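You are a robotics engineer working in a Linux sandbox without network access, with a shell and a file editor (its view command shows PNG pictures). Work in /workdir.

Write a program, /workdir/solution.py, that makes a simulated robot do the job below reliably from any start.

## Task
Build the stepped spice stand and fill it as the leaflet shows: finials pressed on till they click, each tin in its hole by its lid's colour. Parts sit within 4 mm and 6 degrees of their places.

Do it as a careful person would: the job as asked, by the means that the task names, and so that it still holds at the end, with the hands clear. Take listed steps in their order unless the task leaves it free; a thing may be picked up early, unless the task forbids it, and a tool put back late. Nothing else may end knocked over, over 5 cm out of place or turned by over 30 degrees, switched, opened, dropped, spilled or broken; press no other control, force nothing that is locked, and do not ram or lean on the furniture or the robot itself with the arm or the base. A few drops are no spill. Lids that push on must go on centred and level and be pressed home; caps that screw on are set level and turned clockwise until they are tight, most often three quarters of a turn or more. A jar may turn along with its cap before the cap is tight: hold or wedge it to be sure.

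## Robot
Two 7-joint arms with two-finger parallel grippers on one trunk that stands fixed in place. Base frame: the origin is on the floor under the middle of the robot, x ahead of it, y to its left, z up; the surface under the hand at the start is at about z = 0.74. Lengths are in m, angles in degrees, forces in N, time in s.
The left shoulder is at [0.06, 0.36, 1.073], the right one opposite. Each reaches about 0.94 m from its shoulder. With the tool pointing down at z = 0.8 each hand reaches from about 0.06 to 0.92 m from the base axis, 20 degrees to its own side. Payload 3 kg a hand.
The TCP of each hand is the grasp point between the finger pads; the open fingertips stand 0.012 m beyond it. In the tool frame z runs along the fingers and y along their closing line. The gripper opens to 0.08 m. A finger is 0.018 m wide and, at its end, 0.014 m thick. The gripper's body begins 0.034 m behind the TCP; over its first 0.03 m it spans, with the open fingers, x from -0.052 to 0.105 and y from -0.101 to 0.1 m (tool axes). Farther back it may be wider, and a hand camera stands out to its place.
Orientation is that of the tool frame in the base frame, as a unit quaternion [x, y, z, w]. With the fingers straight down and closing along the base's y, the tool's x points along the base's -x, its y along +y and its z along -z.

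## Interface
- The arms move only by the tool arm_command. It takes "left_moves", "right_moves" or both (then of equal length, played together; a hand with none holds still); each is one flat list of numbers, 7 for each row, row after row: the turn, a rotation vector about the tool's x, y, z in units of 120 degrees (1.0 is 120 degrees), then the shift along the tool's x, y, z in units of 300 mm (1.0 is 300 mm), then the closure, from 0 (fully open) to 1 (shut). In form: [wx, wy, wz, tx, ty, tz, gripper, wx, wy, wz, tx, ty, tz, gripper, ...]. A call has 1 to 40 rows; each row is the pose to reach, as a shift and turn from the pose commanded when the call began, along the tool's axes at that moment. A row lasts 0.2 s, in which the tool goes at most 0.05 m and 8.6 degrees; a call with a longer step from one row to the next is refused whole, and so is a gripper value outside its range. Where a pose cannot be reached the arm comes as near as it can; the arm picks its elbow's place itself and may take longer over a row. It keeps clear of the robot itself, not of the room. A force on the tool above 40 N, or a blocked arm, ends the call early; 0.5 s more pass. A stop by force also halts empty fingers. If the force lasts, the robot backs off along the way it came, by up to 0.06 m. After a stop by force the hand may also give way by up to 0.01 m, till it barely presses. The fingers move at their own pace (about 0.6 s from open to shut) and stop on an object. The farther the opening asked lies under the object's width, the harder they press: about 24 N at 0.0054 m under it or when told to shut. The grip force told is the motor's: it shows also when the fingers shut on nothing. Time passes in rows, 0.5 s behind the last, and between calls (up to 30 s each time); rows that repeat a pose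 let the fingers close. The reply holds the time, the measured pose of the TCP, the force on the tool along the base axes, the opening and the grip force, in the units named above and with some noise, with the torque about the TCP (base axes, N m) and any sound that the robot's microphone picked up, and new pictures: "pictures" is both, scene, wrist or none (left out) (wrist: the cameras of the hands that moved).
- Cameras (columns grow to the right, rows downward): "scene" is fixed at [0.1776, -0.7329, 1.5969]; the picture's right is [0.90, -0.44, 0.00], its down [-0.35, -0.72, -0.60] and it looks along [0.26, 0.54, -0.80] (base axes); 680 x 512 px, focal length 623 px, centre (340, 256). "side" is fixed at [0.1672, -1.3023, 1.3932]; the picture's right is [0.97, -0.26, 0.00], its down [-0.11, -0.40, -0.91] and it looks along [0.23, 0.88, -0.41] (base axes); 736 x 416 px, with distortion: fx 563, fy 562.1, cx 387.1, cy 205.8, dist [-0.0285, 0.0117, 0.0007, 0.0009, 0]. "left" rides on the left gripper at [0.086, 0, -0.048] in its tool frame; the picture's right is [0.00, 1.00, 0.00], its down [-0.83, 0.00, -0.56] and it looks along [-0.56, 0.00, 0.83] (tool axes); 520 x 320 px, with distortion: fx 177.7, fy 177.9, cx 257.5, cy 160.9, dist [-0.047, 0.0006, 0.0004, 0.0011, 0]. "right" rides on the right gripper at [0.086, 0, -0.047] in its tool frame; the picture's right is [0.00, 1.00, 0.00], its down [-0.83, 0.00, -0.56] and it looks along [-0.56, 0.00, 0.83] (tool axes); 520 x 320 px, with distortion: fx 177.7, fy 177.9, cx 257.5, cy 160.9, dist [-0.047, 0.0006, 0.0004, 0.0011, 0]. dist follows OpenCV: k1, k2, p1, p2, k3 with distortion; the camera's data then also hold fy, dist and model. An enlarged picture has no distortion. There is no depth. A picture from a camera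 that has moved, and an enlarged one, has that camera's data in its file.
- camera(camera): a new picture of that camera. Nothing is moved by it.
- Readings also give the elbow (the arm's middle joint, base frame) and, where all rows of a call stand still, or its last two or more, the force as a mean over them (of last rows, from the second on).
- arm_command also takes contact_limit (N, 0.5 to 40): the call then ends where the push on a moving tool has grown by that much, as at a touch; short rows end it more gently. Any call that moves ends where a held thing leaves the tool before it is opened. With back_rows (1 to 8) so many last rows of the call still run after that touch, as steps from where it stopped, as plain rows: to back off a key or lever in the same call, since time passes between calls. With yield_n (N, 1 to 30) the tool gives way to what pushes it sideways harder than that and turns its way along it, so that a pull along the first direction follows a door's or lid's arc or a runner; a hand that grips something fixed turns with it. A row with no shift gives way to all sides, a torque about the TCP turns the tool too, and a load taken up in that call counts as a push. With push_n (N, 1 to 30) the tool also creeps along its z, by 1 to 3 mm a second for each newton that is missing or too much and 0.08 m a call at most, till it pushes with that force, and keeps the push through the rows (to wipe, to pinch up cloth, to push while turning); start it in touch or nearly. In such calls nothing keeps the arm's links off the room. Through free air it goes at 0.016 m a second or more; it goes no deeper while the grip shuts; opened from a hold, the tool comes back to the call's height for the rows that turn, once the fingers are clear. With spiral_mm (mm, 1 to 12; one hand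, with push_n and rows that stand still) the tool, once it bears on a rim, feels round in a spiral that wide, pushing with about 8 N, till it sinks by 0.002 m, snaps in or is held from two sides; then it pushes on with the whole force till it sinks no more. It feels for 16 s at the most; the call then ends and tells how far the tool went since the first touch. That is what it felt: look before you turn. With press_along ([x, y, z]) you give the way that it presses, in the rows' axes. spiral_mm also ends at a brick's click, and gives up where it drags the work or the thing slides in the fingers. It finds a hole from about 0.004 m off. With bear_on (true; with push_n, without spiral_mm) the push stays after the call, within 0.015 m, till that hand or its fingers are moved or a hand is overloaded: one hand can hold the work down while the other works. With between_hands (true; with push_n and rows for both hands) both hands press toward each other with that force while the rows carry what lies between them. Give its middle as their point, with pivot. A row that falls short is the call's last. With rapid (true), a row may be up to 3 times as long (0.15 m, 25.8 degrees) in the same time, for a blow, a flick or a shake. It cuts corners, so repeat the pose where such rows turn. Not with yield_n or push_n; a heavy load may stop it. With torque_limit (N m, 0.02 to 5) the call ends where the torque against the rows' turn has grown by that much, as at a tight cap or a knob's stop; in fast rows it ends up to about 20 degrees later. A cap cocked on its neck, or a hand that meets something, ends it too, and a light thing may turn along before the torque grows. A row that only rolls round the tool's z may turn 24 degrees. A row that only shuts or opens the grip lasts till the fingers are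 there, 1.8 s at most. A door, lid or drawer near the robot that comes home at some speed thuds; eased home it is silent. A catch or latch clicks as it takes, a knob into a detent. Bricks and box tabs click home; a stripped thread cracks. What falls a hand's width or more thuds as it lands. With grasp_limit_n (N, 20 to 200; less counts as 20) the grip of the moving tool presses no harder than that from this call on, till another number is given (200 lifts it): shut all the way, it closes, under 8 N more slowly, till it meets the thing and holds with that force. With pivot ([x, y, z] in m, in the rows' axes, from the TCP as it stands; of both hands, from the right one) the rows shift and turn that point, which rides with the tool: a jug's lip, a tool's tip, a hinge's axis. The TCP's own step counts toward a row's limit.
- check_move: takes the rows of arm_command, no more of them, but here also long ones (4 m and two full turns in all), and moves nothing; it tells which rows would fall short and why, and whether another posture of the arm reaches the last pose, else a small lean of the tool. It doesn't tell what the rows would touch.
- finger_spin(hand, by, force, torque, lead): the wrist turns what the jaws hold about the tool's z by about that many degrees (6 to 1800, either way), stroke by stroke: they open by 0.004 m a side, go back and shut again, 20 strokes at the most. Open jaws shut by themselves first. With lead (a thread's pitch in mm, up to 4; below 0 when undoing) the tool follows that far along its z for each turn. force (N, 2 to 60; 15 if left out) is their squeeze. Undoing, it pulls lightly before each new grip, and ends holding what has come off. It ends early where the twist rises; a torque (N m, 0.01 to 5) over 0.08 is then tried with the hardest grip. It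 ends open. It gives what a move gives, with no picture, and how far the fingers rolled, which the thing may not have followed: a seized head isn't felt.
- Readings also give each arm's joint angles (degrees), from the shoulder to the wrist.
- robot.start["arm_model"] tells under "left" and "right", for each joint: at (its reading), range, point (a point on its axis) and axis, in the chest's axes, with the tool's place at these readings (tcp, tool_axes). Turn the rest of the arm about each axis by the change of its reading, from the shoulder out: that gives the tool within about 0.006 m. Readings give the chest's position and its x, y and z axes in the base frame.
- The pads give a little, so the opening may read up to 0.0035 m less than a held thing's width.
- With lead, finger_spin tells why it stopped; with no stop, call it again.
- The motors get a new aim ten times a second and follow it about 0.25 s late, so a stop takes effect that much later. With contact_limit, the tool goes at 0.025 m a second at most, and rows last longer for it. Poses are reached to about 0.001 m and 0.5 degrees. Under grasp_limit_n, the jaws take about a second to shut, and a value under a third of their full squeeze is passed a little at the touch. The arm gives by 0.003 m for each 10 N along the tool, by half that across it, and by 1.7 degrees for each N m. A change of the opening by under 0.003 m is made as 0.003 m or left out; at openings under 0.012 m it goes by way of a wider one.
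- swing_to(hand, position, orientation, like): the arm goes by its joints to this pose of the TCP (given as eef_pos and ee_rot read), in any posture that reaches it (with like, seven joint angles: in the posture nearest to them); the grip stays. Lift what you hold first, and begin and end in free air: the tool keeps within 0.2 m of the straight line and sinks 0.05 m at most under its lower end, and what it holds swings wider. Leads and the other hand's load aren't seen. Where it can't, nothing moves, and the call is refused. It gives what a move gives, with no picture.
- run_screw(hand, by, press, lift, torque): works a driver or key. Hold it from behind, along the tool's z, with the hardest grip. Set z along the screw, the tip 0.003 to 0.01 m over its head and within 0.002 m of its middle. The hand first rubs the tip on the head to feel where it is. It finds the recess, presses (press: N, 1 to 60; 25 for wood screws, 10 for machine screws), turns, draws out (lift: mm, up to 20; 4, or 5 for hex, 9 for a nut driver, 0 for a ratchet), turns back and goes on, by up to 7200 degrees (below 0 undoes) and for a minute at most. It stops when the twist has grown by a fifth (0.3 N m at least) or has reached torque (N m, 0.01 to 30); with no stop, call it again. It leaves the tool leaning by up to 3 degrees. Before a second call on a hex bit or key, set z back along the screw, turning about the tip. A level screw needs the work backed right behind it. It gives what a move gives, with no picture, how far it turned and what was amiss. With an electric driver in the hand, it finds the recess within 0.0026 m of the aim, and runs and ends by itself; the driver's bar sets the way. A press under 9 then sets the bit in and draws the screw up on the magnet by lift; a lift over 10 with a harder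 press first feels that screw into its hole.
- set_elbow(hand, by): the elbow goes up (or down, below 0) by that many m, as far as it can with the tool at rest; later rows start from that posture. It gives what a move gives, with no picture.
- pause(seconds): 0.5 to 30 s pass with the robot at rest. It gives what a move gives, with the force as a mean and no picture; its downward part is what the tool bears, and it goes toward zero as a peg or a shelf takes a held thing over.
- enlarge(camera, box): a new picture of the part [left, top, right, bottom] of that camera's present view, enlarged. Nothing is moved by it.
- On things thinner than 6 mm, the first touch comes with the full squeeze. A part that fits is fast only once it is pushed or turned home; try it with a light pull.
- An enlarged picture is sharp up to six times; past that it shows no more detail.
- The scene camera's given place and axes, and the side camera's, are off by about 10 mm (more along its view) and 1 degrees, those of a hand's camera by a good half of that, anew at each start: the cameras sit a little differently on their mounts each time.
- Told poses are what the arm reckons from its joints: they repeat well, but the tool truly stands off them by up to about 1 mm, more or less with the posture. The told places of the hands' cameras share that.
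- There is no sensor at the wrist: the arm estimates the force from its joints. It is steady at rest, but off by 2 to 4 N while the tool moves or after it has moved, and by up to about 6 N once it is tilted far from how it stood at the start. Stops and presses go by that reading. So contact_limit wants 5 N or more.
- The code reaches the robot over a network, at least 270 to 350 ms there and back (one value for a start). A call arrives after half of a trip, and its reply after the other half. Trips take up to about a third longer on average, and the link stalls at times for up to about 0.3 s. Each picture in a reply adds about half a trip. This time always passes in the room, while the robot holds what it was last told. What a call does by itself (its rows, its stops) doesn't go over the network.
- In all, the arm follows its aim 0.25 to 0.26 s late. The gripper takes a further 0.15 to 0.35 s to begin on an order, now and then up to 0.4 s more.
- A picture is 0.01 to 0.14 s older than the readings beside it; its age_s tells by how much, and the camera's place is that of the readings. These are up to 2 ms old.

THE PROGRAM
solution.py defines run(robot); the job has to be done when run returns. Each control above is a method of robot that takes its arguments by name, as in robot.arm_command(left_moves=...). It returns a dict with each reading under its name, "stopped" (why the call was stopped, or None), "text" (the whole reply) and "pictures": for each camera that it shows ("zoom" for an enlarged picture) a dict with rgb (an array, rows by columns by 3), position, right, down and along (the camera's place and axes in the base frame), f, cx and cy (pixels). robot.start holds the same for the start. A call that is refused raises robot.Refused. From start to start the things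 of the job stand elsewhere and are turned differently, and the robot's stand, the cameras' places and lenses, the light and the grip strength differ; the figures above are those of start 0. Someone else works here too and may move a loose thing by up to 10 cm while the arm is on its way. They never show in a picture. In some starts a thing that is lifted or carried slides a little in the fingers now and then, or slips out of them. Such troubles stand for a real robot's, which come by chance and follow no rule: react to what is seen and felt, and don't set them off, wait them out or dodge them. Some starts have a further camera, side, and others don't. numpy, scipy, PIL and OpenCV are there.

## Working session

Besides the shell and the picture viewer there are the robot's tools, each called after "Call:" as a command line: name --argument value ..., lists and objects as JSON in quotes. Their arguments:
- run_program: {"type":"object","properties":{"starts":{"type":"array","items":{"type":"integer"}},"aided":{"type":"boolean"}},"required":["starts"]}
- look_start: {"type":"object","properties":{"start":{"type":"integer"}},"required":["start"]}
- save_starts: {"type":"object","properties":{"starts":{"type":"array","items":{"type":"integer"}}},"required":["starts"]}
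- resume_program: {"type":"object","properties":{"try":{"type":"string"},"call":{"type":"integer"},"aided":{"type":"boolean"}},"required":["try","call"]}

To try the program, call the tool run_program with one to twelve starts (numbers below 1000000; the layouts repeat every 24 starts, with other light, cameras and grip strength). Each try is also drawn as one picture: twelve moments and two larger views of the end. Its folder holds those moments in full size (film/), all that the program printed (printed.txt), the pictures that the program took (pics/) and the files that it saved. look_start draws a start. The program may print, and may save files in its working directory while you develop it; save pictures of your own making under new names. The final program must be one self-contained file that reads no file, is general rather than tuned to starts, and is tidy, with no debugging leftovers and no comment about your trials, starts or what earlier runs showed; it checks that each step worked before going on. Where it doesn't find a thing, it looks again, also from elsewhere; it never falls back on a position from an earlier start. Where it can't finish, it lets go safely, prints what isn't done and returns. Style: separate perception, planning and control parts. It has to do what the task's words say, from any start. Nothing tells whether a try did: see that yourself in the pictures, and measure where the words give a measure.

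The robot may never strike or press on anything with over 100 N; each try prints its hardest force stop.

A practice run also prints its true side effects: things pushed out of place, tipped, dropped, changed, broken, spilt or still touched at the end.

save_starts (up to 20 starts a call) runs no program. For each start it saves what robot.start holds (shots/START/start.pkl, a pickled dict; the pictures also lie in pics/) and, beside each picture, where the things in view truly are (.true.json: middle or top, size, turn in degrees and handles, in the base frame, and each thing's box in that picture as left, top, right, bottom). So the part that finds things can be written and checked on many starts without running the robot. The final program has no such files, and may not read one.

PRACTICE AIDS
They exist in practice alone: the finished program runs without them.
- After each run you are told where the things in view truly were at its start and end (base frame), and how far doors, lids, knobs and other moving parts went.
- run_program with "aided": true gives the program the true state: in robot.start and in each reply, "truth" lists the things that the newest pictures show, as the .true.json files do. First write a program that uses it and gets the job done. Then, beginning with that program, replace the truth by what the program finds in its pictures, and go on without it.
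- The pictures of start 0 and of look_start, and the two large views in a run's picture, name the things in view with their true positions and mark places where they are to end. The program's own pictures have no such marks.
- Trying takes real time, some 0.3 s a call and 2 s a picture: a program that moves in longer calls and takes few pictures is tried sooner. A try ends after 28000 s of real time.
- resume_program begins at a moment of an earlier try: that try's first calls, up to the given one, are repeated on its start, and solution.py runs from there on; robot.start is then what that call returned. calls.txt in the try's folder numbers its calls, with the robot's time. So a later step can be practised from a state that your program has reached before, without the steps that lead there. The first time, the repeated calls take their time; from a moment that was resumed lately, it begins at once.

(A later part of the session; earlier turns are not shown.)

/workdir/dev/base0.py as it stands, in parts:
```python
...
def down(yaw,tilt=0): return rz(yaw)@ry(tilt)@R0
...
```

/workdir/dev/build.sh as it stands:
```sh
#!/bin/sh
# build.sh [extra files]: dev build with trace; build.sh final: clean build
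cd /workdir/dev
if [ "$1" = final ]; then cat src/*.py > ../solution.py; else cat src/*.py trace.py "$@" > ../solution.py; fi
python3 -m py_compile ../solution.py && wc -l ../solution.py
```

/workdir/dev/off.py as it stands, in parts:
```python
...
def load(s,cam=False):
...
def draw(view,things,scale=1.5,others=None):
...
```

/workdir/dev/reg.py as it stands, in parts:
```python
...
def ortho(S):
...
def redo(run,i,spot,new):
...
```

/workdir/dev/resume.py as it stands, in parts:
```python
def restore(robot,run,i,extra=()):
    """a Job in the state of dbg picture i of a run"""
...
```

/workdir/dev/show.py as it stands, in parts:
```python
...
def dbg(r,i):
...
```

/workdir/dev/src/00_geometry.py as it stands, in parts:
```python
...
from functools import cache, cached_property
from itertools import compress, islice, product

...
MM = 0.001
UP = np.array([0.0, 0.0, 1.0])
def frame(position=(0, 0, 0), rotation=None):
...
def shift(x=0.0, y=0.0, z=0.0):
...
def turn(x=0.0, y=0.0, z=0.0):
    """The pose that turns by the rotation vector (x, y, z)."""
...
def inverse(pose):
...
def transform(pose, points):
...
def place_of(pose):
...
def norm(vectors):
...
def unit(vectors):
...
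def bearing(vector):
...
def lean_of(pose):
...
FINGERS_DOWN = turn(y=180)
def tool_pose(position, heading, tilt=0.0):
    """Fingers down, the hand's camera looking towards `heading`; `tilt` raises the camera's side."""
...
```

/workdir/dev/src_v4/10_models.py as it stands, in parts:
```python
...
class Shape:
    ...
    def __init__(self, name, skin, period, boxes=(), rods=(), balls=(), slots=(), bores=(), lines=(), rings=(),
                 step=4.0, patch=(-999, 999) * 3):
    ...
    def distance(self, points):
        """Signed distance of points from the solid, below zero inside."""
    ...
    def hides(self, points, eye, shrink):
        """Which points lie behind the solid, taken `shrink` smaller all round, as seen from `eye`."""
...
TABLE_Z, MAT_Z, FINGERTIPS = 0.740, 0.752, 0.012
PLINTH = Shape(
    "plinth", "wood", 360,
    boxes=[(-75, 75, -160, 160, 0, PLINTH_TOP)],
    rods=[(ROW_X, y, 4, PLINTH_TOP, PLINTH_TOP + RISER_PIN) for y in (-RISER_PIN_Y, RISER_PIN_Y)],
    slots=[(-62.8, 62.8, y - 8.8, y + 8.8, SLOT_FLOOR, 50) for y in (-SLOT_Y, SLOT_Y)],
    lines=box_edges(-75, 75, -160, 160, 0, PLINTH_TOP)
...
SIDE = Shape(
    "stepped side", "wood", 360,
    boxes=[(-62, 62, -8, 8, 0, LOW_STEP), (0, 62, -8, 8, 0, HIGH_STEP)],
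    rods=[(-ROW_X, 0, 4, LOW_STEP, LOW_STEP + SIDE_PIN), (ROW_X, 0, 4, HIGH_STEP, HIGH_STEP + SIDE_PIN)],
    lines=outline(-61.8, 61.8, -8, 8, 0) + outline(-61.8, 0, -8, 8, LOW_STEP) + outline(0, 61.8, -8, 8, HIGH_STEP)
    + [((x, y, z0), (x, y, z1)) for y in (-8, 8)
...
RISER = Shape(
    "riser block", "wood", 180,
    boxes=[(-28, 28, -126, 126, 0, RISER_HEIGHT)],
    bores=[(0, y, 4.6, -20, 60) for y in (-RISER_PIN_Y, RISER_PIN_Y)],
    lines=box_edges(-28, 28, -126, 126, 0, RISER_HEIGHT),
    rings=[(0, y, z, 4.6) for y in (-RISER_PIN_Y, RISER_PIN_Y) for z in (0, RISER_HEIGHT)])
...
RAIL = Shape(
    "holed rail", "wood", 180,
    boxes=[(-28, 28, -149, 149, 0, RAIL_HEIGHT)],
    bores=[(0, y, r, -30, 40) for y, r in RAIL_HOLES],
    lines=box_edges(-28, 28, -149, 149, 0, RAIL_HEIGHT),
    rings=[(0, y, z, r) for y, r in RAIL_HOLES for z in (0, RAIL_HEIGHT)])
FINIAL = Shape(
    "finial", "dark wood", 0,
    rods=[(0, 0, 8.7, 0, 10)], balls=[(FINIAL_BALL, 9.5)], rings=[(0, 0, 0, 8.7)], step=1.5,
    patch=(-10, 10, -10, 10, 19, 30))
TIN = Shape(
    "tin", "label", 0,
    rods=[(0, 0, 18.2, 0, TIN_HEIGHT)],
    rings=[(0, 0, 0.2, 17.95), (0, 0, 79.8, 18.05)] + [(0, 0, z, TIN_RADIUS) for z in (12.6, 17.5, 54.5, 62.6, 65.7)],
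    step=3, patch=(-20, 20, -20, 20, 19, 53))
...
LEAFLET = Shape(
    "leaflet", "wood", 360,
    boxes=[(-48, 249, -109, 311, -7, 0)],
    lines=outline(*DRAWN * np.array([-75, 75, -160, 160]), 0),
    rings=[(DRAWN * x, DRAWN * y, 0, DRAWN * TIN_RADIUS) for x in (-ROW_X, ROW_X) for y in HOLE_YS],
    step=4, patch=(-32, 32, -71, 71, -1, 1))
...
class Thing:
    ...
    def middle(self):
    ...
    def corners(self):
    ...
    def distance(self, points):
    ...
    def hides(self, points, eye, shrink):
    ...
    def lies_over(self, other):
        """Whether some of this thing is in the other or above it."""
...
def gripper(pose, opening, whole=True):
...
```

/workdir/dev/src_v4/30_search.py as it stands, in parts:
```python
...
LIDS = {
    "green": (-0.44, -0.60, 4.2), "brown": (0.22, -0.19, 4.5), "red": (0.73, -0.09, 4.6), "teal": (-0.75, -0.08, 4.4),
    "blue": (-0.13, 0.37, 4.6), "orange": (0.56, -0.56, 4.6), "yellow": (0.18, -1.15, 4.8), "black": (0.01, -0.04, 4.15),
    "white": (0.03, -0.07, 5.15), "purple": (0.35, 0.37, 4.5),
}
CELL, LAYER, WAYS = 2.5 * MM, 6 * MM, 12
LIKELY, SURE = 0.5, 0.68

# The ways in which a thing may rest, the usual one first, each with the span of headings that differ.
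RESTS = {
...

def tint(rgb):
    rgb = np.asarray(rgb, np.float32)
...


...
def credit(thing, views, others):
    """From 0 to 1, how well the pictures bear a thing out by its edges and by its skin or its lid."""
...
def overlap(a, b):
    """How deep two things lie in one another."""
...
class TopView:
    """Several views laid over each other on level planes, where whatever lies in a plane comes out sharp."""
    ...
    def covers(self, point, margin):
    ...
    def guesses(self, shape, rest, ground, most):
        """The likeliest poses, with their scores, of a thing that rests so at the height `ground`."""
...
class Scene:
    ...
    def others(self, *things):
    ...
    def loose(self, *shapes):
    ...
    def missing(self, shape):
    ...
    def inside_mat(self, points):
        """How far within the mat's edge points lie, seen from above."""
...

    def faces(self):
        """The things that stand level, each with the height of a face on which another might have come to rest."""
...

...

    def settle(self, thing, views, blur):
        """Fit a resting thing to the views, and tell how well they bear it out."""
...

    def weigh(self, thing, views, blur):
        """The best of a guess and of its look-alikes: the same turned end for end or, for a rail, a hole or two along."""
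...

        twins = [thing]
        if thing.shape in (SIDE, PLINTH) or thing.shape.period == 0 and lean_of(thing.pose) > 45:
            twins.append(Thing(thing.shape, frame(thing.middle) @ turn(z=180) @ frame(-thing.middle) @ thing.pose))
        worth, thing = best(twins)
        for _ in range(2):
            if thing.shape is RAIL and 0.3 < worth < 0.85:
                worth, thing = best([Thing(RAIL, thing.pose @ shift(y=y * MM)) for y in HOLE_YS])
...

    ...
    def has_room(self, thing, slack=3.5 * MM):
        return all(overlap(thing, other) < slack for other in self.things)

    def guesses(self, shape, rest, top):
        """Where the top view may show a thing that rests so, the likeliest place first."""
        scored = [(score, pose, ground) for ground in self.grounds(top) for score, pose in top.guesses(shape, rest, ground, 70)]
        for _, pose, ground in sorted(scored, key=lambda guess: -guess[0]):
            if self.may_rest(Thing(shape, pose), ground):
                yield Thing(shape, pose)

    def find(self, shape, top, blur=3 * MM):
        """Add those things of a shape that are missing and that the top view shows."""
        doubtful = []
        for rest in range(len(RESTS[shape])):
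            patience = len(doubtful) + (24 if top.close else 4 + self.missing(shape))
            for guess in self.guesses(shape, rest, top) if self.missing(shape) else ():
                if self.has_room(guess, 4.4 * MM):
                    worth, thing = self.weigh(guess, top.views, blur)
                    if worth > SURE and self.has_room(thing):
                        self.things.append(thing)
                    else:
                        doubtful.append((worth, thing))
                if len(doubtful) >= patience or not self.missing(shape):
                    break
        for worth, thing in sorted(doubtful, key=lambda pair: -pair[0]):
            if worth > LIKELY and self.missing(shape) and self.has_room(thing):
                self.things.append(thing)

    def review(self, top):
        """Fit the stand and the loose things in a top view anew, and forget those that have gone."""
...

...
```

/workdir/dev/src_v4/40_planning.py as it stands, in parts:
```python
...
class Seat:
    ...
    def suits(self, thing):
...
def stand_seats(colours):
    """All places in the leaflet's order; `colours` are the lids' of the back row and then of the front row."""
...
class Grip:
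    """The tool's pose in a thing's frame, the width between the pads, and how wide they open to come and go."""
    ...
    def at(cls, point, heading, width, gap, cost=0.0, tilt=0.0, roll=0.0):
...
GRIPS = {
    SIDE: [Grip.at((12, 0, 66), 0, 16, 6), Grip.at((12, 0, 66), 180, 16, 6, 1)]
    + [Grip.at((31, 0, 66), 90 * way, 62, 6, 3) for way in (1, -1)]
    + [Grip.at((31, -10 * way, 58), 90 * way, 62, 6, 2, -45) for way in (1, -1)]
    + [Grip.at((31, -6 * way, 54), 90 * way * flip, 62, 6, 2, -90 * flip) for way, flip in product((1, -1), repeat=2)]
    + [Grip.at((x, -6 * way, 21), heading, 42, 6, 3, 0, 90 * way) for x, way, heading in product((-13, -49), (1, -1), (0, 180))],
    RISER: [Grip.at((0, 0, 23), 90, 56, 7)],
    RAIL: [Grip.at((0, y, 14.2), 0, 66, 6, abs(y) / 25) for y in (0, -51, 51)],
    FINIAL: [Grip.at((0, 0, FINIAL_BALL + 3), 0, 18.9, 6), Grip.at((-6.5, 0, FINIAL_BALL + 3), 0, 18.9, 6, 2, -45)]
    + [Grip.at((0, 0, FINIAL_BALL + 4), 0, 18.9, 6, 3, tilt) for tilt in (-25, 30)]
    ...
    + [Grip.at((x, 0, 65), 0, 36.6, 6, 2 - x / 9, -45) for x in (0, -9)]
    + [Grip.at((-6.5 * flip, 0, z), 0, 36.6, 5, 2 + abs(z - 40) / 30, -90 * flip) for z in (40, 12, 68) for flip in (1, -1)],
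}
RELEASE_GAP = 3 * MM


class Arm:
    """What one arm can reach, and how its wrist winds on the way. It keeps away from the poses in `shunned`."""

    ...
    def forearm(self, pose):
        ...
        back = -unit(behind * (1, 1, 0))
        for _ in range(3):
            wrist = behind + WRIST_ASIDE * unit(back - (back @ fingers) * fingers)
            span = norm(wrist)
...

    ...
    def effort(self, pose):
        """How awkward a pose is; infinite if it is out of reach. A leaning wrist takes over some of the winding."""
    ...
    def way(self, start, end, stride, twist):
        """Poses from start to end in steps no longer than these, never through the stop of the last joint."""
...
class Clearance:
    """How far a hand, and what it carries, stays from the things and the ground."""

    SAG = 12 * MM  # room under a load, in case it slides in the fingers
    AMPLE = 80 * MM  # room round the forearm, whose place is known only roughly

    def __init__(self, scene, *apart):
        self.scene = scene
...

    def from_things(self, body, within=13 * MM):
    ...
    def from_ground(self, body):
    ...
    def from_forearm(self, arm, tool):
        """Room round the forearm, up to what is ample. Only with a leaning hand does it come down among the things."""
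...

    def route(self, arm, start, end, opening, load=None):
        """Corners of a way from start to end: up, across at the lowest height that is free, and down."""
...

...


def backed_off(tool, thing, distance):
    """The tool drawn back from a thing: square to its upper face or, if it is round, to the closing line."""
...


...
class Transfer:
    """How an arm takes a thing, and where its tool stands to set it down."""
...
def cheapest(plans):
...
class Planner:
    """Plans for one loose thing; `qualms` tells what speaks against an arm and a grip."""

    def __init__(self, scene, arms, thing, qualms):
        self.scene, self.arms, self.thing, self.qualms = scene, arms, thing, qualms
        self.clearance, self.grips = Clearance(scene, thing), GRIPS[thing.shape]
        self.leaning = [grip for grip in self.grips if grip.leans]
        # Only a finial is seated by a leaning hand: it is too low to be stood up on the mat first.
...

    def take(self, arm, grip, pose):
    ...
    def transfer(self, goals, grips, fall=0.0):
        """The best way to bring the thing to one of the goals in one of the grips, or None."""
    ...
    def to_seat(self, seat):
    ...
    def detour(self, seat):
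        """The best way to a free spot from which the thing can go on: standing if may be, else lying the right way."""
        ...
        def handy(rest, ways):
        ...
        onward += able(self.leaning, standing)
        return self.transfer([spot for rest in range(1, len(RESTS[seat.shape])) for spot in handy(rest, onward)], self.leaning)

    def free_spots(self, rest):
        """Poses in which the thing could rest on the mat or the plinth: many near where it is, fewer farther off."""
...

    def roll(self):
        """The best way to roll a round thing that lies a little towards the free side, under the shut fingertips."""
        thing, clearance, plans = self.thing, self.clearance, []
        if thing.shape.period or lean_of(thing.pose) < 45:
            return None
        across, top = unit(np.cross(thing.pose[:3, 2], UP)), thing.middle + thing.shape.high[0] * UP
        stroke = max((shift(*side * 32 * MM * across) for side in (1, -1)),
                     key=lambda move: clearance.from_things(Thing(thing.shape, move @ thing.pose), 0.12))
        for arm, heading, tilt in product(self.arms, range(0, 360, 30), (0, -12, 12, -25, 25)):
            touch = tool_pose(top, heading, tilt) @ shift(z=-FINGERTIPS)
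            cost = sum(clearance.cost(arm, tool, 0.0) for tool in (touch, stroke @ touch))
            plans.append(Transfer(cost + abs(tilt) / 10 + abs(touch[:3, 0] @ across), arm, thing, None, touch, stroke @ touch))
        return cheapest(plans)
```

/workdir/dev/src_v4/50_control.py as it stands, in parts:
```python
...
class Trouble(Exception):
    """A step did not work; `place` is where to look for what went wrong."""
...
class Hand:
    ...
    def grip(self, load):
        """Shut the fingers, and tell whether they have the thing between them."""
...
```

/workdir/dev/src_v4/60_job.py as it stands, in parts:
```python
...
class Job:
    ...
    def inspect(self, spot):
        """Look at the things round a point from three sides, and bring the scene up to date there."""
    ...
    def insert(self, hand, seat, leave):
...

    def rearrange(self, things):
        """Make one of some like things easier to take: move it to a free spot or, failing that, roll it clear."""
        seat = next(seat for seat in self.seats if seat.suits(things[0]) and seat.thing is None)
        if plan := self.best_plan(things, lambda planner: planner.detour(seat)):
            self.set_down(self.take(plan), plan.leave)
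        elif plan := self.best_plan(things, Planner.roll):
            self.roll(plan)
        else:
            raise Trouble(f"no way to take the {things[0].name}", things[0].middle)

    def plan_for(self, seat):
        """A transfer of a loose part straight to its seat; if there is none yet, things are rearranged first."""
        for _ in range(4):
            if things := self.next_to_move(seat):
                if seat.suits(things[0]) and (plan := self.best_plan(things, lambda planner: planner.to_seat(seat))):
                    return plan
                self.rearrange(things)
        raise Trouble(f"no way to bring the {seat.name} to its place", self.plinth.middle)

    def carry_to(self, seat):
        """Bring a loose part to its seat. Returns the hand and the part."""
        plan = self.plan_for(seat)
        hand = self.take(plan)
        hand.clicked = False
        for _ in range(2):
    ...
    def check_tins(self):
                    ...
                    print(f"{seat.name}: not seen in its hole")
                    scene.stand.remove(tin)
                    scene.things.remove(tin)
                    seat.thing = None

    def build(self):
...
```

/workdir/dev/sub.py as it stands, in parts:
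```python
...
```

```bash
cd /workdir/dev; python3 - <<'E'
from sub import *
sub('00',"from itertools import compress, islice, product","from itertools import compress, islice, pairwise, product")
# --- perception
sub('30',"LIKELY, SURE = 0.5, 0.68","LIKELY, PROBABLE, SURE = 0.5, 0.6, 0.68")
cut('30',"# The ways in which a thing may rest","def tint(",'''# The ways in which a thing may rest, on level ground or propped up, each with the span of headings that differ.
# The usual way comes first.
RESTS = {
    PLINTH: [(frame(), 180)],
    SIDE: [(turn(x=lean), 360) for lean in (0, 90, -90, 108, -108, 75, -75)],
    RISER: [(frame(), 180), (turn(y=14), 360), (turn(y=90), 180), (turn(x=10), 360)],
    RAIL: [(frame(), 180), (turn(x=16), 360)],
    FINIAL: [(frame(), 0), (turn(x=88), 360)],
    TIN: [(frame(), 0)] + [(turn(x=lean), 360) for lean in (90, 68, 45, 22)],
    LEAFLET: [(turn(y=-60), 90)],
}


''')
cut('30',"    def faces(self):","    def settle(self",'''    def beneath(self, thing):
        """The things that a thing lies over."""
        return [other for other in self.things
                if norm(other.middle - thing.middle) < other.shape.radius + thing.shape.radius and thing.lies_over(other)]

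    def grounds(self, top):
        """The heights at which a thing may rest: on the mat, on the table and, in a close view, on other things."""
        near = [thing for thing in self.others(*self.loose(LEAFLET)) if top.covers(thing.middle, -thing.shape.radius)]
        summit = max((thing.corners[:, 2].max() for thing in near if top.close), default=MAT_Z)
        return [MAT_Z, TABLE_Z, *np.arange(MAT_Z + 9 * MM, summit + 4 * MM, 9 * MM)]

    def may_rest(self, thing, ground):
        if any(leaflet.hides(thing.middle[None], thing.middle + (-1, 0, 1), 0.0)[0] for leaflet in self.loose(LEAFLET)):
            return False
        if ground > MAT_Z:
            return any(other.distance(thing.surface - 6 * MM * UP).min() < 0 for other in self.beneath(thing))
        if self.mat is None:
            return ground == MAT_Z
        inside = self.inside_mat(thing.middle)[0]
        return inside > -12 * MM if ground == MAT_Z else inside < 8 * MM

    def looseness(self, thing):
        """How freely a resting thing may move in a fit: it is level unless it lies on the mat's edge or a thing."""
        inside = self.inside_mat(thing.corners) if self.mat else np.ones(1)
        level = inside.min() > 0 or inside.max() < 0 or (thing.shape.period == 0 and lean_of(thing.pose) < 20)
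        if thing.shape in self.PARTS and thing not in self.stand:
            level &= not self.beneath(thing)
        return (6, 6, 0.7, 0.3, 0.3, 5) if level else (6, 6, 5, 8, 8, 5)

''')
sub('30','''        if thing.shape in (SIDE, PLINTH) or thing.shape.period == 0 and lean_of(thing.pose) > 45:
            twins.append(Thing(thing.shape, frame(thing.middle) @ turn(z=180) @ frame(-thing.middle) @ thing.pose))
''','''        if thing.shape in (SIDE, PLINTH):
            twins.append(Thing(thing.shape, frame(thing.middle) @ turn(z=180) @ frame(-thing.middle) @ thing.pose))
        elif thing.shape.period == 0 and lean_of(thing.pose) > 40:
            twins.append(Thing(thing.shape, thing.pose @ shift(z=thing.shape.high[2]) @ turn(x=180)))
''')
cut('30',"    def guesses(self, shape, rest, top):","    def review(",'''    def guesses(self, shape, rest, top):
        """Where the top view may show a missing thing that rests so, the likeliest place first."""
        grounds = self.grounds(top) if self.missing(shape) else []
        scored = [(score, pose, ground) for ground in grounds for score, pose in top.guesses(shape, rest, ground, 70)]
        for _, pose, ground in sorted(scored, key=lambda guess: -guess[0]):
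            if self.has_room(guess := Thing(shape, pose), 4.4 * MM) and self.may_rest(guess, ground):
                yield guess

    def find(self, shape, top, blur=3 * MM):
        """Add those things of a shape that are missing and that the top view shows."""
        doubtful = []
        for rest in range(len(RESTS[shape])):
            patience = len(doubtful) + (24 if top.close else 4 + self.missing(shape))
            for guess in self.guesses(shape, rest, top):
                worth, thing = self.weigh(guess, top.views, blur)
                if worth > SURE and self.has_room(thing):
                    self.things.append(thing)
                else:
                    doubtful.append((worth, thing))
                if len(doubtful) >= patience or not self.missing(shape):
                    break
        for worth, thing in sorted(doubtful, key=lambda pair: -pair[0]):
            if self.missing(shape) and worth > (PROBABLE if self.beneath(thing) else LIKELY) and self.has_room(thing):
                self.things.append(thing)

''')
E
cat > /tmp/t2.py <<'E'
import sys;sys.path.insert(0,'/workdir/dev')
from reg import *
ims=[]
for run,i,spot,new in [('034_start0',252,(.37,-.17),[]),('034_start2',147,(.33,-.19),[]),('034_start2',150,(.36,-.09),[]),('034_start6',31,(.43,-.28),[('riser block',[569,-184,784],0)]),('034_start1',22,(.45,0.02),[('stepped side',[454,25,795],0)]),('033_start48',108,(.38,-.05),[])]:
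    t0=time.time();V,S,got=redo(run,i,spot,new)
    print(run,i,f'{time.time()-t0:.0f}s',[(t.name,(t.middle*1e3).round().tolist(),round(lean_of(t.pose)),round(float(credit(t,V,S.things)),2)) for t in got],flush=True)
    ims.append(draw(V[1],got,1,S.things))
mont(ims,3,'/tmp/a.png')
E
export OMP_NUM_THREADS=1 OPENBLAS_NUM_THREADS=1; python3 /tmp/t2.py
```

```text
034_start0 252 15s [('purple tin', [363.0, -178.0, 839.0], 50, 0.82)]
034_start2 147 17s []
034_start2 150 15s []
034_start6 31 17s [('riser block', [467.0, -344.0, 786.0], 90, 0.9)]
034_start1 22 16s [('stepped side', [454.0, 25.0, 795.0], 71, 0.7)]
033_start48 108 1s [('purple tin', [385.0, 34.0, 892.0], 1, 0.78)]
```

```bash
cd /workdir/dev; cat > /tmp/t3.py <<'E'
import sys;sys.path.insert(0,'/workdir/dev')
from reg import *
run,i,spot='034_start2',147,(.33,-.19)
V=[dbg(run,k)[0] for k in range(i,i+3)];S=dbg(run,i)[1];ortho(S);top=TopView(V,spot,(.19,.22))
print(np.round(S.grounds(top),3))
sc=sorted([(s,p,g) for g in S.grounds(top) for s,p in top.guesses(TIN,1,g,70)],key=lambda x:-x[0])
for k,(s,p,g) in enumerate(sc):
    t=Thing(TIN,p)
    if norm(t.middle[:2]-(.359,-.084))<.02 and abs(t.middle[2]-.863)<.02:
        print(k,round(s,2),t.middle,round(bearing(p[:3,2])),max(overlap(t,o) for o in S.things),S.may_rest(t,g));w,t=S.weigh(t,V,.003);print('   ',w,t.middle,[(o.name,round(overlap(t,o)*1e3,1)) for o in S.things if overlap(t,o)>0])
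print([ (t.middle.round(3).tolist()) for t in islice(S.guesses(TIN,1,top),26)])
E
OMP_NUM_THREADS=1 python3 /tmp/t3.py; grep -a -m1 -A3 "DROP purple" ../runs/034_start2/trace.txt | cut -c1-100;  grep -a '#150' ../runs/034_start2/trace.txt
```

```text
[0.752 0.74  0.761 0.77  0.779 0.788 0.797 0.806 0.815 0.824 0.833 0.842 0.851 0.86  0.869 0.878 0.887]
0 0.21 [ 0.358 -0.084  0.86 ] 93 0.003413617638260976 True
    0.8383417091702268 [ 0.359 -0.085  0.862] [('red tin', np.float64(4.4)), ('brown tin', np.float64(1.1)), ('holed rail', np.float64(0.6)), ('black tin', np.float64(1.4))]
1 0.14 [ 0.36  -0.086  0.851] -90 0.010344170151202908 True
    0.8451375874804392 [ 0.359 -0.085  0.862] [('red tin', np.float64(4.4)), ('brown tin', np.float64(1.1)), ('holed rail', np.float64(0.6)), ('black tin', np.float64(1.5))]
7 0.12 [ 0.353 -0.087  0.869] 98 0.0 True
    0.8384604214769484 [ 0.359 -0.085  0.862] [('red tin', np.float64(4.4)), ('brown tin', np.float64(1.1)), ('holed rail', np.float64(0.5)), ('black tin', np.float64(1.4))]
15 0.11 [ 0.351 -0.087  0.878] -1 0.01661835325082069 True
    0.27548056723231795 [ 0.347 -0.09   0.882] [('red tin', np.float64(14.3))]
[[0.358, -0.084, 0.86], [0.353, -0.087, 0.869], [0.314, -0.135, 0.869], [0.323, -0.113, 0.869]]
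 935.8 c486 DROP purple tin 12 18 over plinth [ -25.31 -102.8   201.74]
 937.4 c487    arm r 2 [0. 0. 0.]  -> [ 335.3 -189.4  990. ] F [0.9, 1.1, 0.7] w 0.0 23.8 q [29, -34
 937.4 c487 TROUBLE bring the purple tin slipped out of the fingers
 939.5 c488    arm r 6 [ 77.3 -58.1 -70.5]  -> [ 302.  -280.4 1061.2] F [0.2, 0.8, 0.2] w 0.0 24.2 q
 964.3 c499 INSPECT [ 0.33 -0.07] gone [] new [] missing {'tin': 1} #150
```

```bash
cd /workdir/dev; python3 - <<'E'
from sub import *
sub('30','''        return all(overlap(thing, other) < slack for other in self.things)
''','''        """Whether a thing is clear of the others. Tins have twice the slack, as they give way in their holes."""
        return all(overlap(thing, other) < slack * (1 + (thing.shape is other.shape is TIN)) for other in self.things)
''')
# --- planning
sub('40','''    RISER: [Grip.at((0, 0, 23), 90, 56, 7)],
''','''    RISER: [Grip.at((0, 0, 23), 90, 56, 7)]
    + [Grip.at((0, y, 29), 90, 56, 6, 2 + abs(y) / 15, tilt) for y in (-60, -30, 0, 30, 60) for tilt in (-35, -10, 10, 35)],
''')
cut('40',"    def route(self, arm","def backed_off(",'''    def bypass(self, arm, start, end):
        """Stops on a way round the stand and at it from behind, if that keeps a load from over the stand for longer."""
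        def risk(stops):
            above = (abs(np.linspace(stops[:-1], stops[1:], 30)) < self.OVER_STAND).all(axis=-1).mean(axis=0)
            return norm(np.diff(stops, axis=0)) @ (1 + 4 * above)

        plinth, straight = self.scene.stand[0].pose, arm.way(start, end, 15 * MM, 8)
        a, b = transform(inverse(plinth), [place_of(start), place_of(end)])[:, :2]
        x, y = np.add(self.OVER_STAND, 30 * MM)
        stops = np.array(min([a, b], [a, (x, b[1]), b], [a, (x, np.clip(a[1], -y, y)), (x, b[1]), b], key=risk))
        along, height = np.cumsum(norm(np.diff(stops, axis=0))), min(start[2, 3], end[2, 3])
        poses = [frame((*transform(plinth, (*stop, 0))[:2], height), straight[int(len(straight) * done / along[-1])][:3, :3])
                 for stop, done in zip(stops[1:-1], along)]
        return poses if all(arm.effort(shift(z=0.97 - height) @ pose) < 3 for pose in poses) else []

    def route(self, arm, start, end, opening, load=None):
        """Corners of a way from start to end: up, across at the lowest height that is free, and down."""
        def blocked(tool):
            bodies = [gripper(tool, opening)]
            if load:
                bodies += [Thing(load.thing.shape, shift(z=-sag) @ tool @ load.pose) for sag in (0, self.SAG)]
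            gap = min(min(self.from_things(body), self.from_ground(body)) for body in bodies)
            return gap < 12 * MM or self.from_forearm(arm, tool) < 0.7 * self.AMPLE

        stops = self.bypass(arm, start, end) if load and load.thing.shape.period == 0 else []
        if not stops and not any(map(blocked, [start] + arm.way(start, end, 15 * MM, 8))):
            return [end]
        height, corners = min(start[2, 3], end[2, 3]), []
        for leg in pairwise([start, *stops, end]):
            for pose in [leg[0]] + arm.way(*leg, 15 * MM, 8):
                while height < 1.12 and blocked(shift(z=height - pose[2, 3]) @ pose):
                    height += 6 * MM
            corners += [shift(z=max(0.0, height - pose[2, 3])) @ pose for pose in leg]
        return corners + [end]


''')
sub('40','''    AMPLE = 80 * MM  # room round the forearm, whose place is known only roughly
''','''    AMPLE = 80 * MM  # room round the forearm, whose place is known only roughly
    OVER_STAND = (0.1, 0.185)  # half the area from which a round thing might fall on the stand and bounce off the table
''')
sub('40','''    def __init__(self, scene, arms, thing, qualms):
        self.scene, self.arms, self.thing, self.qualms = scene, arms, thing, qualms
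        self.clearance, self.grips = Clearance(scene, thing), GRIPS[thing.shape]
''','''    def __init__(self, scene, arms, thing, qualms, *gone):
        self.scene, self.arms, self.thing, self.qualms = scene, arms, thing, qualms
        self.clearance, self.grips = Clearance(scene, thing, *gone), GRIPS[thing.shape]
''')
sub('40','''        return self.transfer([spot for rest in range(1, len(RESTS[seat.shape])) for spot in handy(rest, onward)], self.leaning)
''','''        lying = [rest for rest, (pose, _) in enumerate(RESTS[seat.shape]) if abs(lean_of(pose) - 90) < 5]
        return self.transfer([spot for rest in lying for spot in handy(rest, onward)], self.leaning)

    def aside(self):
        """The best way to any free spot, upright."""
        return self.transfer(self.free_spots(0), self.seating)

    def hemmed_in_by(self, other):
        """Whether the thing could be gripped if another one near it weren't there."""
        if other is self.thing or other.distance(self.thing.surface).min() > 30 * MM:
            return False
        freed = Planner(self.scene, self.arms, self.thing, self.qualms, other)
        return any(freed.take(arm, grip, self.thing.pose)[0] < np.inf for arm, grip in product(self.arms, self.grips))
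''')
cut('40',"    def roll(self):",None,'''    def roll(self):
        """The best way to roll a lying thing a little towards the free side, under the shut fingertips."""
        thing, clearance, plans = self.thing, self.clearance, []
        if thing.shape not in ROLLS or lean_of(thing.pose) < 75 or thing.lies_over(self.scene.stand[0]):
            return None
        axis, length = ROLLS[thing.shape]
        across, top = unit(np.cross(thing.pose[:3, :3] @ axis, UP)), thing.middle + thing.shape.high[0] * UP
        stroke = max((shift(*side * length * across) for side in (1, -1)),
                     key=lambda move: clearance.from_things(Thing(thing.shape, move @ thing.pose), 0.12))
        for arm, heading, tilt in product(self.arms, range(0, 360, 30), (0, -12, 12, -25, 25)):
            touch = tool_pose(top, heading, tilt) @ shift(z=-FINGERTIPS)
            cost = sum(clearance.cost(arm, tool, 0.0) for tool in (touch, stroke @ touch))
            plans.append(Transfer(cost + abs(tilt) / 10 + abs(touch[:3, 0] @ across), arm, thing, None, touch, stroke @ touch))
        return cheapest(plans)
''')
sub('40','''RELEASE_GAP = 3 * MM
''','''RELEASE_GAP = 3 * MM

# The axis about which a thing rolls and the length of the stroke. The riser tips from its narrow side onto its face.
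ROLLS = {TIN: ((0, 0, 1), 32 * MM), FINIAL: ((0, 0, 1), 32 * MM), RISER: ((0, 1, 0), 48 * MM)}
''')
# --- job
cut('60',"    def rearrange(self, things):","    def plan_for(",'''    def rearrange(self, things):
        """Make one of some like things easier to take: move it, roll it clear, or move a tin that hems it in."""
        seat = next(seat for seat in self.seats if seat.suits(things[0]) and seat.thing is None)
        if plan := self.best_plan(things, lambda planner: planner.detour(seat)):
            self.set_down(self.take(plan), plan.leave)
        elif plan := self.best_plan(things, Planner.roll):
            self.roll(plan)
        elif plan := self.best_plan(self.tins_hemming(things[0]), Planner.aside):
            self.unseat(plan.thing)
            self.set_down(self.take(plan), plan.leave)
        else:
            raise Trouble(f"no way to take the {things[0].name}", things[0].middle)

    def tins_hemming(self, thing):
        return list(filter(self.planner(thing).hemmed_in_by, [tin for tin in self.scene.things if tin.shape is TIN]))

    def unseat(self, thing):
        """Count a thing as loose again."""
        for seat in self.seats:
            if seat.thing is thing:
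                seat.thing = None
                self.scene.stand.remove(thing)

''')
sub('60','''                    scene.stand.remove(tin)
                    scene.things.remove(tin)
                    seat.thing = None
''','''                    self.unseat(tin)
                    scene.things.remove(tin)
''')
sub('60','''        for _ in range(2):
            for seat in self.seats:''','''        for _ in range(3):
            for seat in self.seats:''')
E
cat > /tmp/t4.py <<'E'
import sys;sys.path.insert(0,'/workdir/dev')
from reg import *
arms=[Arm(n,(0,0,1.073)) for n in('right','left')];q=lambda a,g:0
seats=stand_seats(list(LIDS))
def tell(p): return p and (p.arm.name,round(p.cost,1),p.grip and (place_of(p.grip.pose)*1e3).round(),round(lean_of(p.take@FINGERS_DOWN)),tw(p.leave)[:3].round())
for run,i,spot,new,name in [('034_start1',37,None,0,'riser block'),('034_start4',36,None,0,'riser block'),('034_start7',42,None,0,'riser block'),('034_start6',31,(.43,-.28),[('riser block',[569,-184,784],0)],'riser block'),('034_start0',252,(.37,-.17),[],'purple tin'),('034_start2',147,(.33,-.19),[],'purple tin')]:
    S=redo(run,i,spot,new)[1] if spot else dbg(run,i)[1]
    ortho(S);t=[t for t in S.things if t.name==name][0];seat=[s for s in seats if s.suits(t)][0];seat.guides=()
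    t0=time.time();P=Planner(S,arms,t,q)
    print(run,name,'seat',tell(P.to_seat(seat)),'detour',tell(P.detour(seat)),'roll',tell(P.roll()),[(o.name,tell(Planner(S,arms,o,q).aside())) for o in S.things if o.shape is TIN and P.hemmed_in_by(o)],round(time.time()-t0))
E
OMP_NUM_THREADS=1 python3 /tmp/t4.py
```

```text
034_start1 riser block seat None detour ('right', np.float64(5.2), array([  0., -30.,  29.]), 10, array([ 592., -115.,  781.])) roll None [] 1
034_start4 riser block seat None detour ('right', np.float64(5.8), array([ 0., 30., 29.]), 31, array([630., -38., 781.])) roll None [] 1
034_start7 riser block seat None detour ('right', np.float64(4.9), array([ 0.,  0., 29.]), 35, array([ 594., -226.,  781.])) roll None [] 1
034_start6 riser block seat None detour None roll ('right', np.float64(0.2), None, 0, array([ 484., -389.,  826.])) [] 2
034_start0 purple tin seat ('left', np.float64(5.5), array([ 0.,  0., 77.]), 50, array([ 372., -166.,  852.])) detour ('left', np.float64(2.2), array([ 0.,  0., 59.]), 50, array([ 340., -274.,  811.])) roll None [('blue tin', ('right', np.float64(0.8), array([ 0.,  0., 59.]), 1, array([ 478., -278.,  811.]))), ('white tin', None)] 4
034_start2 purple tin seat None detour None roll None [('red tin', None)] 4
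```

```bash
cd /workdir/dev; python3 - <<'E'
from sub import *
sub('40',"for z in (40, 12, 68) for flip","for z in (40, 14, 66, 4, 76) for flip")
E
sed -i "s/^for run,i,spot,new,name in \[.*('034_start0'/for run,i,spot,new,name in [('034_start0'/" /tmp/t4.py; OMP_NUM_THREADS=1 python3 /tmp/t4.py
```

```text
034_start0 purple tin seat ('left', np.float64(5.5), array([ 0.,  0., 77.]), 50, array([ 372., -166.,  852.])) detour ('left', np.float64(2.2), array([ 0.,  0., 59.]), 50, array([ 340., -274.,  811.])) roll None [('blue tin', ('right', np.float64(0.8), array([ 0.,  0., 59.]), 1, array([ 478., -278.,  811.]))), ('white tin', None)] 4
034_start2 purple tin seat None detour None roll None [('red tin', None), ('teal tin', ('right', np.float64(1.0), array([ 0.,  0., 59.]), 1, array([ 518., -113.,  811.]))), ('brown tin', ('right', np.float64(0.9), array([ 0.,  0., 59.]), 1, array([534., -33., 811.])))] 6
```

```bash
cd /workdir/dev; for s in 0 2; do grep -a -A1 'DROP purple' ../runs/034_start$s/trace.txt | cut -c1-60; ls ../runs/034_start$s/dbg | grep trouble | tr '\n' ' '; echo; done;  for s in 1 4 7 6; do ls ../runs/034_start$s/dbg | grep trouble | head -4 | tr '\n' ' '; echo; done; sed -n '100,104p' ../runs/034_start1/calls.txt | cut -c1-150; ls ../runs | grep -v '_start[0-9]*$' | head; ls ../runs | sed -n '/^02[2-9]/p' | head -20
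```

```text
1194.2 c644 DROP purple tin 11 15 over plinth [ -34.63 -101.
1196.0 c645    arm l 2 [0. 0. 0.]  -> [ 373.2 -166.5  934.8]
046_trouble.pkl 076_trouble.pkl 085_trouble.pkl 157_trouble.pkl 200_trouble.pkl 251_trouble.pkl 585_trouble.pkl 595_trouble.pkl 
 935.8 c486 DROP purple tin 12 18 over plinth [ -25.31 -102.
 937.4 c487    arm r 2 [0. 0. 0.]  -> [ 335.3 -189.4  990. ]
030_trouble.pkl 044_trouble.pkl 058_trouble.pkl 090_trouble.pkl 126_trouble.pkl 135_trouble.pkl 146_trouble.pkl 231_trouble.pkl 247_trouble.pkl 263_trouble.pkl 279_trouble.pkl 295_trouble.pkl 311_trouble.pkl 327_trouble.pkl 343_trouble.pkl 
021_trouble.pkl 036_trouble.pkl 040_trouble.pkl 044_trouble.pkl 
025_trouble.pkl 035_trouble.pkl 039_trouble.pkl 043_trouble.pkl 
025_trouble.pkl 035_trouble.pkl 045_trouble.pkl 049_trouble.pkl 
030_trouble.pkl 064_trouble.pkl 083_trouble.pkl 117_trouble.pkl 
100 220.6 s arm_command
101 222.3 s arm_command
102 225.3 s arm_command
103 227.4 s arm_command
104 230.8 s arm_command
023_start30
024_start30
025_start0
026_start0
027_start29
028_start29
029_start29
```

```bash
cd /workdir/dev; cat > x_go.py <<'E'


# ---- experiment: go on from a slip; CASES: start -> (run, dbg id of the trouble, seats to fill) ----
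def run(robot):
    st=int(os.getcwd().split('start')[-1].split('_')[0]);r,i,upto=CASES[st]
    j=restore(robot,r,i);S=j.scene
    for t in S.things: t.pose=frame(place_of(t.pose),Rotation.from_matrix(t.pose[:3,:3]).as_matrix())
    t=max(S.loose(*S.PARTS),key=lambda t:t.middle[2]);S.things.remove(t)
    if upto: j.seats=[s for s in j.seats if s.name in upto or s.thing]
    j.survey=lambda:j.inspect(t.middle)
    if upto and st==0: S.KIT={**S.KIT,TIN:9}
    if 'riser' in upto: j.check_tins=lambda:0
    try: j.run()
    except Exception as e: say(traceback.format_exc());print('EXC',repr(e))
E
echo "CASES={0:('034_start0',251,['purple tin']),2:('034_start2',146,[]),1:('034_start1',36,['riser']),4:('034_start4',35,['riser']),7:('034_start7',35,['riser']),6:('034_start6',30,['riser'])}" > /tmp/c.py; ./build.sh resume.py /tmp/c.py x_go.py
```

```text
2044 ../solution.py
```

Call:
resume_program --try "034_start6" --call 77

```text
start 6: the program ran to its end; ended at 530 s after 170 calls; force stops 0; side effects: none; picture: runs/035_start6/film.png
truly, at the start (base frame, m): rack plinth middle [0.354, -0.156, 0.769], turned -91.0 degrees; stepped side middle [0.34, -0.356, 0.799], turned -91.0 degrees; stepped side middle [0.339, -0.406, 0.799], turned -91.0 degrees; riser block middle [0.524, -0.519, 0.769], turned 5.0 degrees; holed rail middle [0.487, -0.158, 0.756], turned -91.0 degrees; holed rail middle [0.573, -0.16, 0.756], turned -91.0 degrees; basil tin middle [0.509, 0.054, 0.792], turned -106.0 degrees; caraway tin middle [0.369, 0.144, 0.792], turned 152.0 degrees; chilli tin middle [0.432, 0.151, 0.792], turned -81.0 degrees; fennel tin middle [0.583, 0.09, 0.792], turned 170.0 degrees; juniper tin middle [0.271, 0.155, 0.792], turned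 110.0 degrees; mace tin middle [0.441, 0.056, 0.792], turned -72.0 degrees; mustard tin middle [0.615, 0.207, 0.758], turned 1.0 degrees; nigella tin middle [0.305, 0.058, 0.792], turned -89.0 degrees; sesame tin middle [0.538, 0.152, 0.792], turned -26.0 degrees; sumac tin middle [0.382, 0.059, 0.792], turned 107.0 degrees
truly, at the end (base frame, m): rack plinth middle [0.354, -0.156, 0.769], turned -91.0 degrees; stepped side middle [0.352, -0.293, 0.807], turned -91.0 degrees; stepped side middle [0.357, -0.019, 0.807], turned -91.0 degrees; riser block middle [0.385, -0.157, 0.789], turned 89.0 degrees; holed rail middle [0.487, -0.156, 0.756], turned -91.0 degrees; holed rail middle [0.569, -0.155, 0.756], turned -88.0 degrees; basil tin middle [0.509, 0.054, 0.792], turned -106.0 degrees; caraway tin middle [0.369, 0.144, 0.792], turned 152.0 degrees; chilli tin middle [0.432, 0.151, 0.792], turned -81.0 degrees; fennel tin middle [0.583, 0.09, 0.792], turned 170.0 degrees; juniper tin middle [0.271, 0.155, 0.792], turned 110.0 degrees; mace tin middle [0.441, 0.056, 0.792], turned -72.0 degrees; mustard tin middle [0.615, 0.207, 0.758], turned 1.0 degrees; nigella tin middle [0.305, 0.058, 0.792], turned -89.0 degrees; sesame tin middle [0.538, 0.152, 0.792], turned -26.0 degrees; sumac tin middle [0.382, 0.059, 0.792], turned 107.0 degrees
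the stand is built and filled
```

```bash
cd /workdir/dev; W=200 ./tr 035_start6
```

```text
 158.0 c1 pau r 1 [0 0 0] {'seconds': 0.5} -> [431.7 -277.8 908.] F [1.2, -0.5, -0.6] w 0.0 32.4 q [61, -17, -53, 158, -24, 34, -31]
 167.2 c7 INSPECT [0.43 -0.28] gone ['finial', 'finial'] new [('riser block', [467.0, -344.0, 786.0], 90)] missing {'finial': 2} #1
 196.5 c14 INSPECT [0.4 0.14] gone [] new [] missing {'finial': 2} #4
 207.9 c20 INSPECT [0.32 0.12] gone [] new [] missing {'finial': 2} #7
 219.7 c26 INSPECT [0.57 0.12] gone [] new [] missing {'finial': 2} #10
 231.2 c32 INSPECT [0.32 0.34] gone [] new [] missing {'finial': 2} #13
 241.3 c38 INSPECT [0.57 0.34] gone [] new [] missing {'finial': 2} #16
 252.6 c45 INSPECT [0.32 -0.14] gone [] new [] missing {'finial': 2} #19
 265.2 c51 INSPECT [0.57 -0.14] gone [] new [] missing {'finial': 2} #22
 280.1 c57 INSPECT [0.32 -0.4] gone [] new [('finial', [436.0, -385.0, 764.0], 0)] missing {'finial': 1} #25
 292.8 c63 INSPECT [0.57 -0.4] gone [] new [('finial', [519.0, -354.0, 764.0], 0)] missing {} #28
 322.8 c76 INSPECT [0.47 -0.34] gone ['riser block', 'finial', 'finial'] new [('riser block', [475.0, -358.0, 785.0], 93), ('finial', [443.0, -401.0, 764.0], 0)] missing {'finial': 1} #31
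 351.6 c82 INSPECT [0.57 -0.4] gone [] new [] missing {'finial': 1} #34
 365.9 c88 INSPECT [0.32 -0.4] gone [] new [] missing {'finial': 1} #37
 377.6 c94 INSPECT [0.57 -0.14] gone [] new [] missing {'finial': 1} #40
 392.0 c100 INSPECT [0.32 -0.14] gone [] new [] missing {'finial': 1} #43
 406.2 c106 INSPECT [0.57 -0.66] gone [] new [] missing {'finial': 1} #46
 417.2 c112 INSPECT [0.32 -0.66] gone [] new [] missing {'finial': 1} #49
 429.9 c119 INSPECT [0.57 0.12] gone [] new [] missing {'finial': 1} #52
 442.1 c125 INSPECT [0.32 0.12] gone [] new [] missing {'finial': 1} #55
 453.8 c131 INSPECT [0.57 0.34] gone [] new [] missing {'finial': 1} #58
 463.2 c137 INSPECT [0.32 0.34] gone [] new [] missing {'finial': 1} #61
 463.2 c137 ROLLED riser block right [466.99 -344. 827.11 -46.59 173.87 0.] [483.91 -388.92 827.11]
 490.7 c151 INSPECT [0.47 -0.36] gone ['finial', 'riser block', 'finial'] new [('riser block', [490.0, -395.0, 770.0], 0), ('finial', [449.0, -468.0, 764.0], 0), ('finial', [551.0, -443.0, 764.0], 0),
 490.7 c151 ROLLED riser block right [474.79 -358.53 825.24 -46.59 173.87 0.] [456.54 -314.13 825.24]
 490.7 c153 TAKE riser block right 1.2 [0. 0. 23.] at [490.09 -394.92 770.05] lean 0 19 89
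 508.7 c158 TOOK riser block moved [-0.35 -0.03 -0.46 0.02 0.13 -0.] cr 0.96 #67
 512.9 c161 sight riser slid [-0.24 -0.64 -0.28 0.16 0.23 0.07] stand [0. 0. 0. -0.] goal [0. 0. 0. -0.] off [0.38 -1.08 90.3 -0.2 -0.18 -0.02] cr 0.91 0.0 #69
 516.2 c164 sight riser slid [0.01 -0.03 0.01 -0.01 0. 0.01] stand [-0.15 -0.29 -0.06 -0.15] goal [-0.15 -0.37 -0.07 -0.15] off [-0.41 -0.55 19.53 -0.21 0.04 0.13] cr 0.89 0.81 #71
 520.8 c165 INSERTED riser [0.48 0.26 -0.18 -0.22 -0.01 0.11]
 524.3 c169 SEATED riser True [0.1 -0.98 -0.06 0.07 -0.11 0.06] 0.89 #73 cpu 122
```

Call:
resume_program --try "034_start1" --call 103

```text
start 1: the program ran to its end; ended at 294 s after 41 calls; force stops 0; side effects: none; picture: runs/036_start1/film.png
truly, at the start (base frame, m): rack plinth middle [0.456, -0.049, 0.769], turned -91.0 degrees; stepped side middle [0.442, -0.249, 0.799], turned -91.0 degrees; stepped side middle [0.441, -0.299, 0.799], turned -91.0 degrees; riser block middle [0.503, -0.449, 0.768], turned -152.0 degrees; holed rail middle [0.589, -0.052, 0.756], turned -91.0 degrees; holed rail middle [0.675, -0.054, 0.756], turned -91.0 degrees; basil tin middle [0.611, 0.161, 0.792], turned -106.0 degrees; caraway tin middle [0.454, 0.247, 0.792], turned -56.0 degrees; chilli tin middle [0.533, 0.255, 0.792], turned -87.0 degrees; fennel tin middle [0.703, 0.15, 0.792], turned 94.0 degrees; juniper tin middle [0.371, 0.261, 0.792], turned -168.0 degrees; mace tin middle [0.537, 0.19, 0.792], turned -21.0 degrees; mustard tin middle [0.7, 0.26, 0.792], turned 25.0 degrees; nigella tin middle [0.413, 0.15, 0.792], turned 90.0 degrees; sesame tin middle [0.613, 0.254, 0.792], turned 132.0 degrees; sumac tin middle [0.475, 0.164, 0.792], turned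 -106.0 degrees
truly, at the end (base frame, m): rack plinth middle [0.456, -0.049, 0.769], turned -91.0 degrees; stepped side middle [0.454, -0.186, 0.807], turned -91.0 degrees; stepped side middle [0.459, 0.088, 0.807], turned -91.0 degrees; riser block middle [0.487, -0.049, 0.789], turned -91.0 degrees; holed rail middle [0.588, -0.052, 0.756], turned -91.0 degrees; holed rail middle [0.675, -0.054, 0.756], turned -91.0 degrees; basil tin middle [0.611, 0.161, 0.792], turned -106.0 degrees; caraway tin middle [0.454, 0.247, 0.792], turned -56.0 degrees; chilli tin middle [0.533, 0.255, 0.792], turned -87.0 degrees; fennel tin middle [0.703, 0.15, 0.792], turned 94.0 degrees; juniper tin middle [0.371, 0.261, 0.792], turned -168.0 degrees; mace tin middle [0.537, 0.19, 0.792], turned -21.0 degrees; mustard tin middle [0.7, 0.26, 0.792], turned 25.0 degrees; nigella tin middle [0.413, 0.15, 0.792], turned 90.0 degrees; sesame tin middle [0.613, 0.254, 0.792], turned 132.0 degrees; sumac tin middle [0.475, 0.164, 0.792], turned -106.0 degrees
the stand is built and filled
```

Call:
resume_program --try "034_start4" --call 91

```text
start 4: the program ran to its end; ended at 238 s after 41 calls; force stops 0; side effects: none; picture: runs/037_start4/film.png
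truly, at the start (base frame, m): rack plinth middle [0.452, 0.024, 0.769], turned -90.0 degrees; stepped side middle [0.443, -0.176, 0.799], turned -90.0 degrees; stepped side middle [0.443, -0.226, 0.799], turned -90.0 degrees; riser block middle [0.497, -0.379, 0.768], turned -88.0 degrees; holed rail middle [0.585, 0.025, 0.756], turned -90.0 degrees; holed rail middle [0.701, 0.0, 0.756], turned 100.0 degrees; basil tin middle [0.601, 0.238, 0.792], turned -105.0 degrees; caraway tin middle [0.465, 0.304, 0.792], turned -88.0 degrees; chilli tin middle [0.533, 0.305, 0.792], turned -71.0 degrees; fennel tin middle [0.669, 0.239, 0.792], turned -105.0 degrees; juniper tin middle [0.386, 0.323, 0.792], turned -179.0 degrees; mace tin middle [0.533, 0.238, 0.792], turned -71.0 degrees; mustard tin middle [0.702, 0.321, 0.792], turned 163.0 degrees; nigella tin middle [0.38, 0.266, 0.792], turned -13.0 degrees; sesame tin middle [0.601, 0.305, 0.792], turned -71.0 degrees; sumac tin middle [0.465, 0.237, 0.792], turned -105.0 degrees
truly, at the end (base frame, m): rack plinth middle [0.452, 0.024, 0.769], turned -90.0 degrees; stepped side middle [0.453, -0.112, 0.807], turned -90.0 degrees; stepped side middle [0.451, 0.162, 0.807], turned -89.0 degrees; riser block middle [0.483, 0.025, 0.789], turned -89.0 degrees; holed rail middle [0.582, 0.025, 0.756], turned -90.0 degrees; holed rail middle [0.701, 0.0, 0.756], turned 100.0 degrees; basil tin middle [0.601, 0.238, 0.792], turned -105.0 degrees; caraway tin middle [0.465, 0.304, 0.792], turned -88.0 degrees; chilli tin middle [0.533, 0.305, 0.792], turned -71.0 degrees; fennel tin middle [0.669, 0.239, 0.792], turned -105.0 degrees; juniper tin middle [0.386, 0.323, 0.792], turned -179.0 degrees; mace tin middle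 [0.533, 0.238, 0.792], turned -71.0 degrees; mustard tin middle [0.702, 0.321, 0.792], turned 163.0 degrees; nigella tin middle [0.38, 0.266, 0.792], turned -13.0 degrees; sesame tin middle [0.601, 0.305, 0.792], turned -71.0 degrees; sumac tin middle [0.465, 0.237, 0.792], turned -105.0 degrees
the stand is built and filled
```

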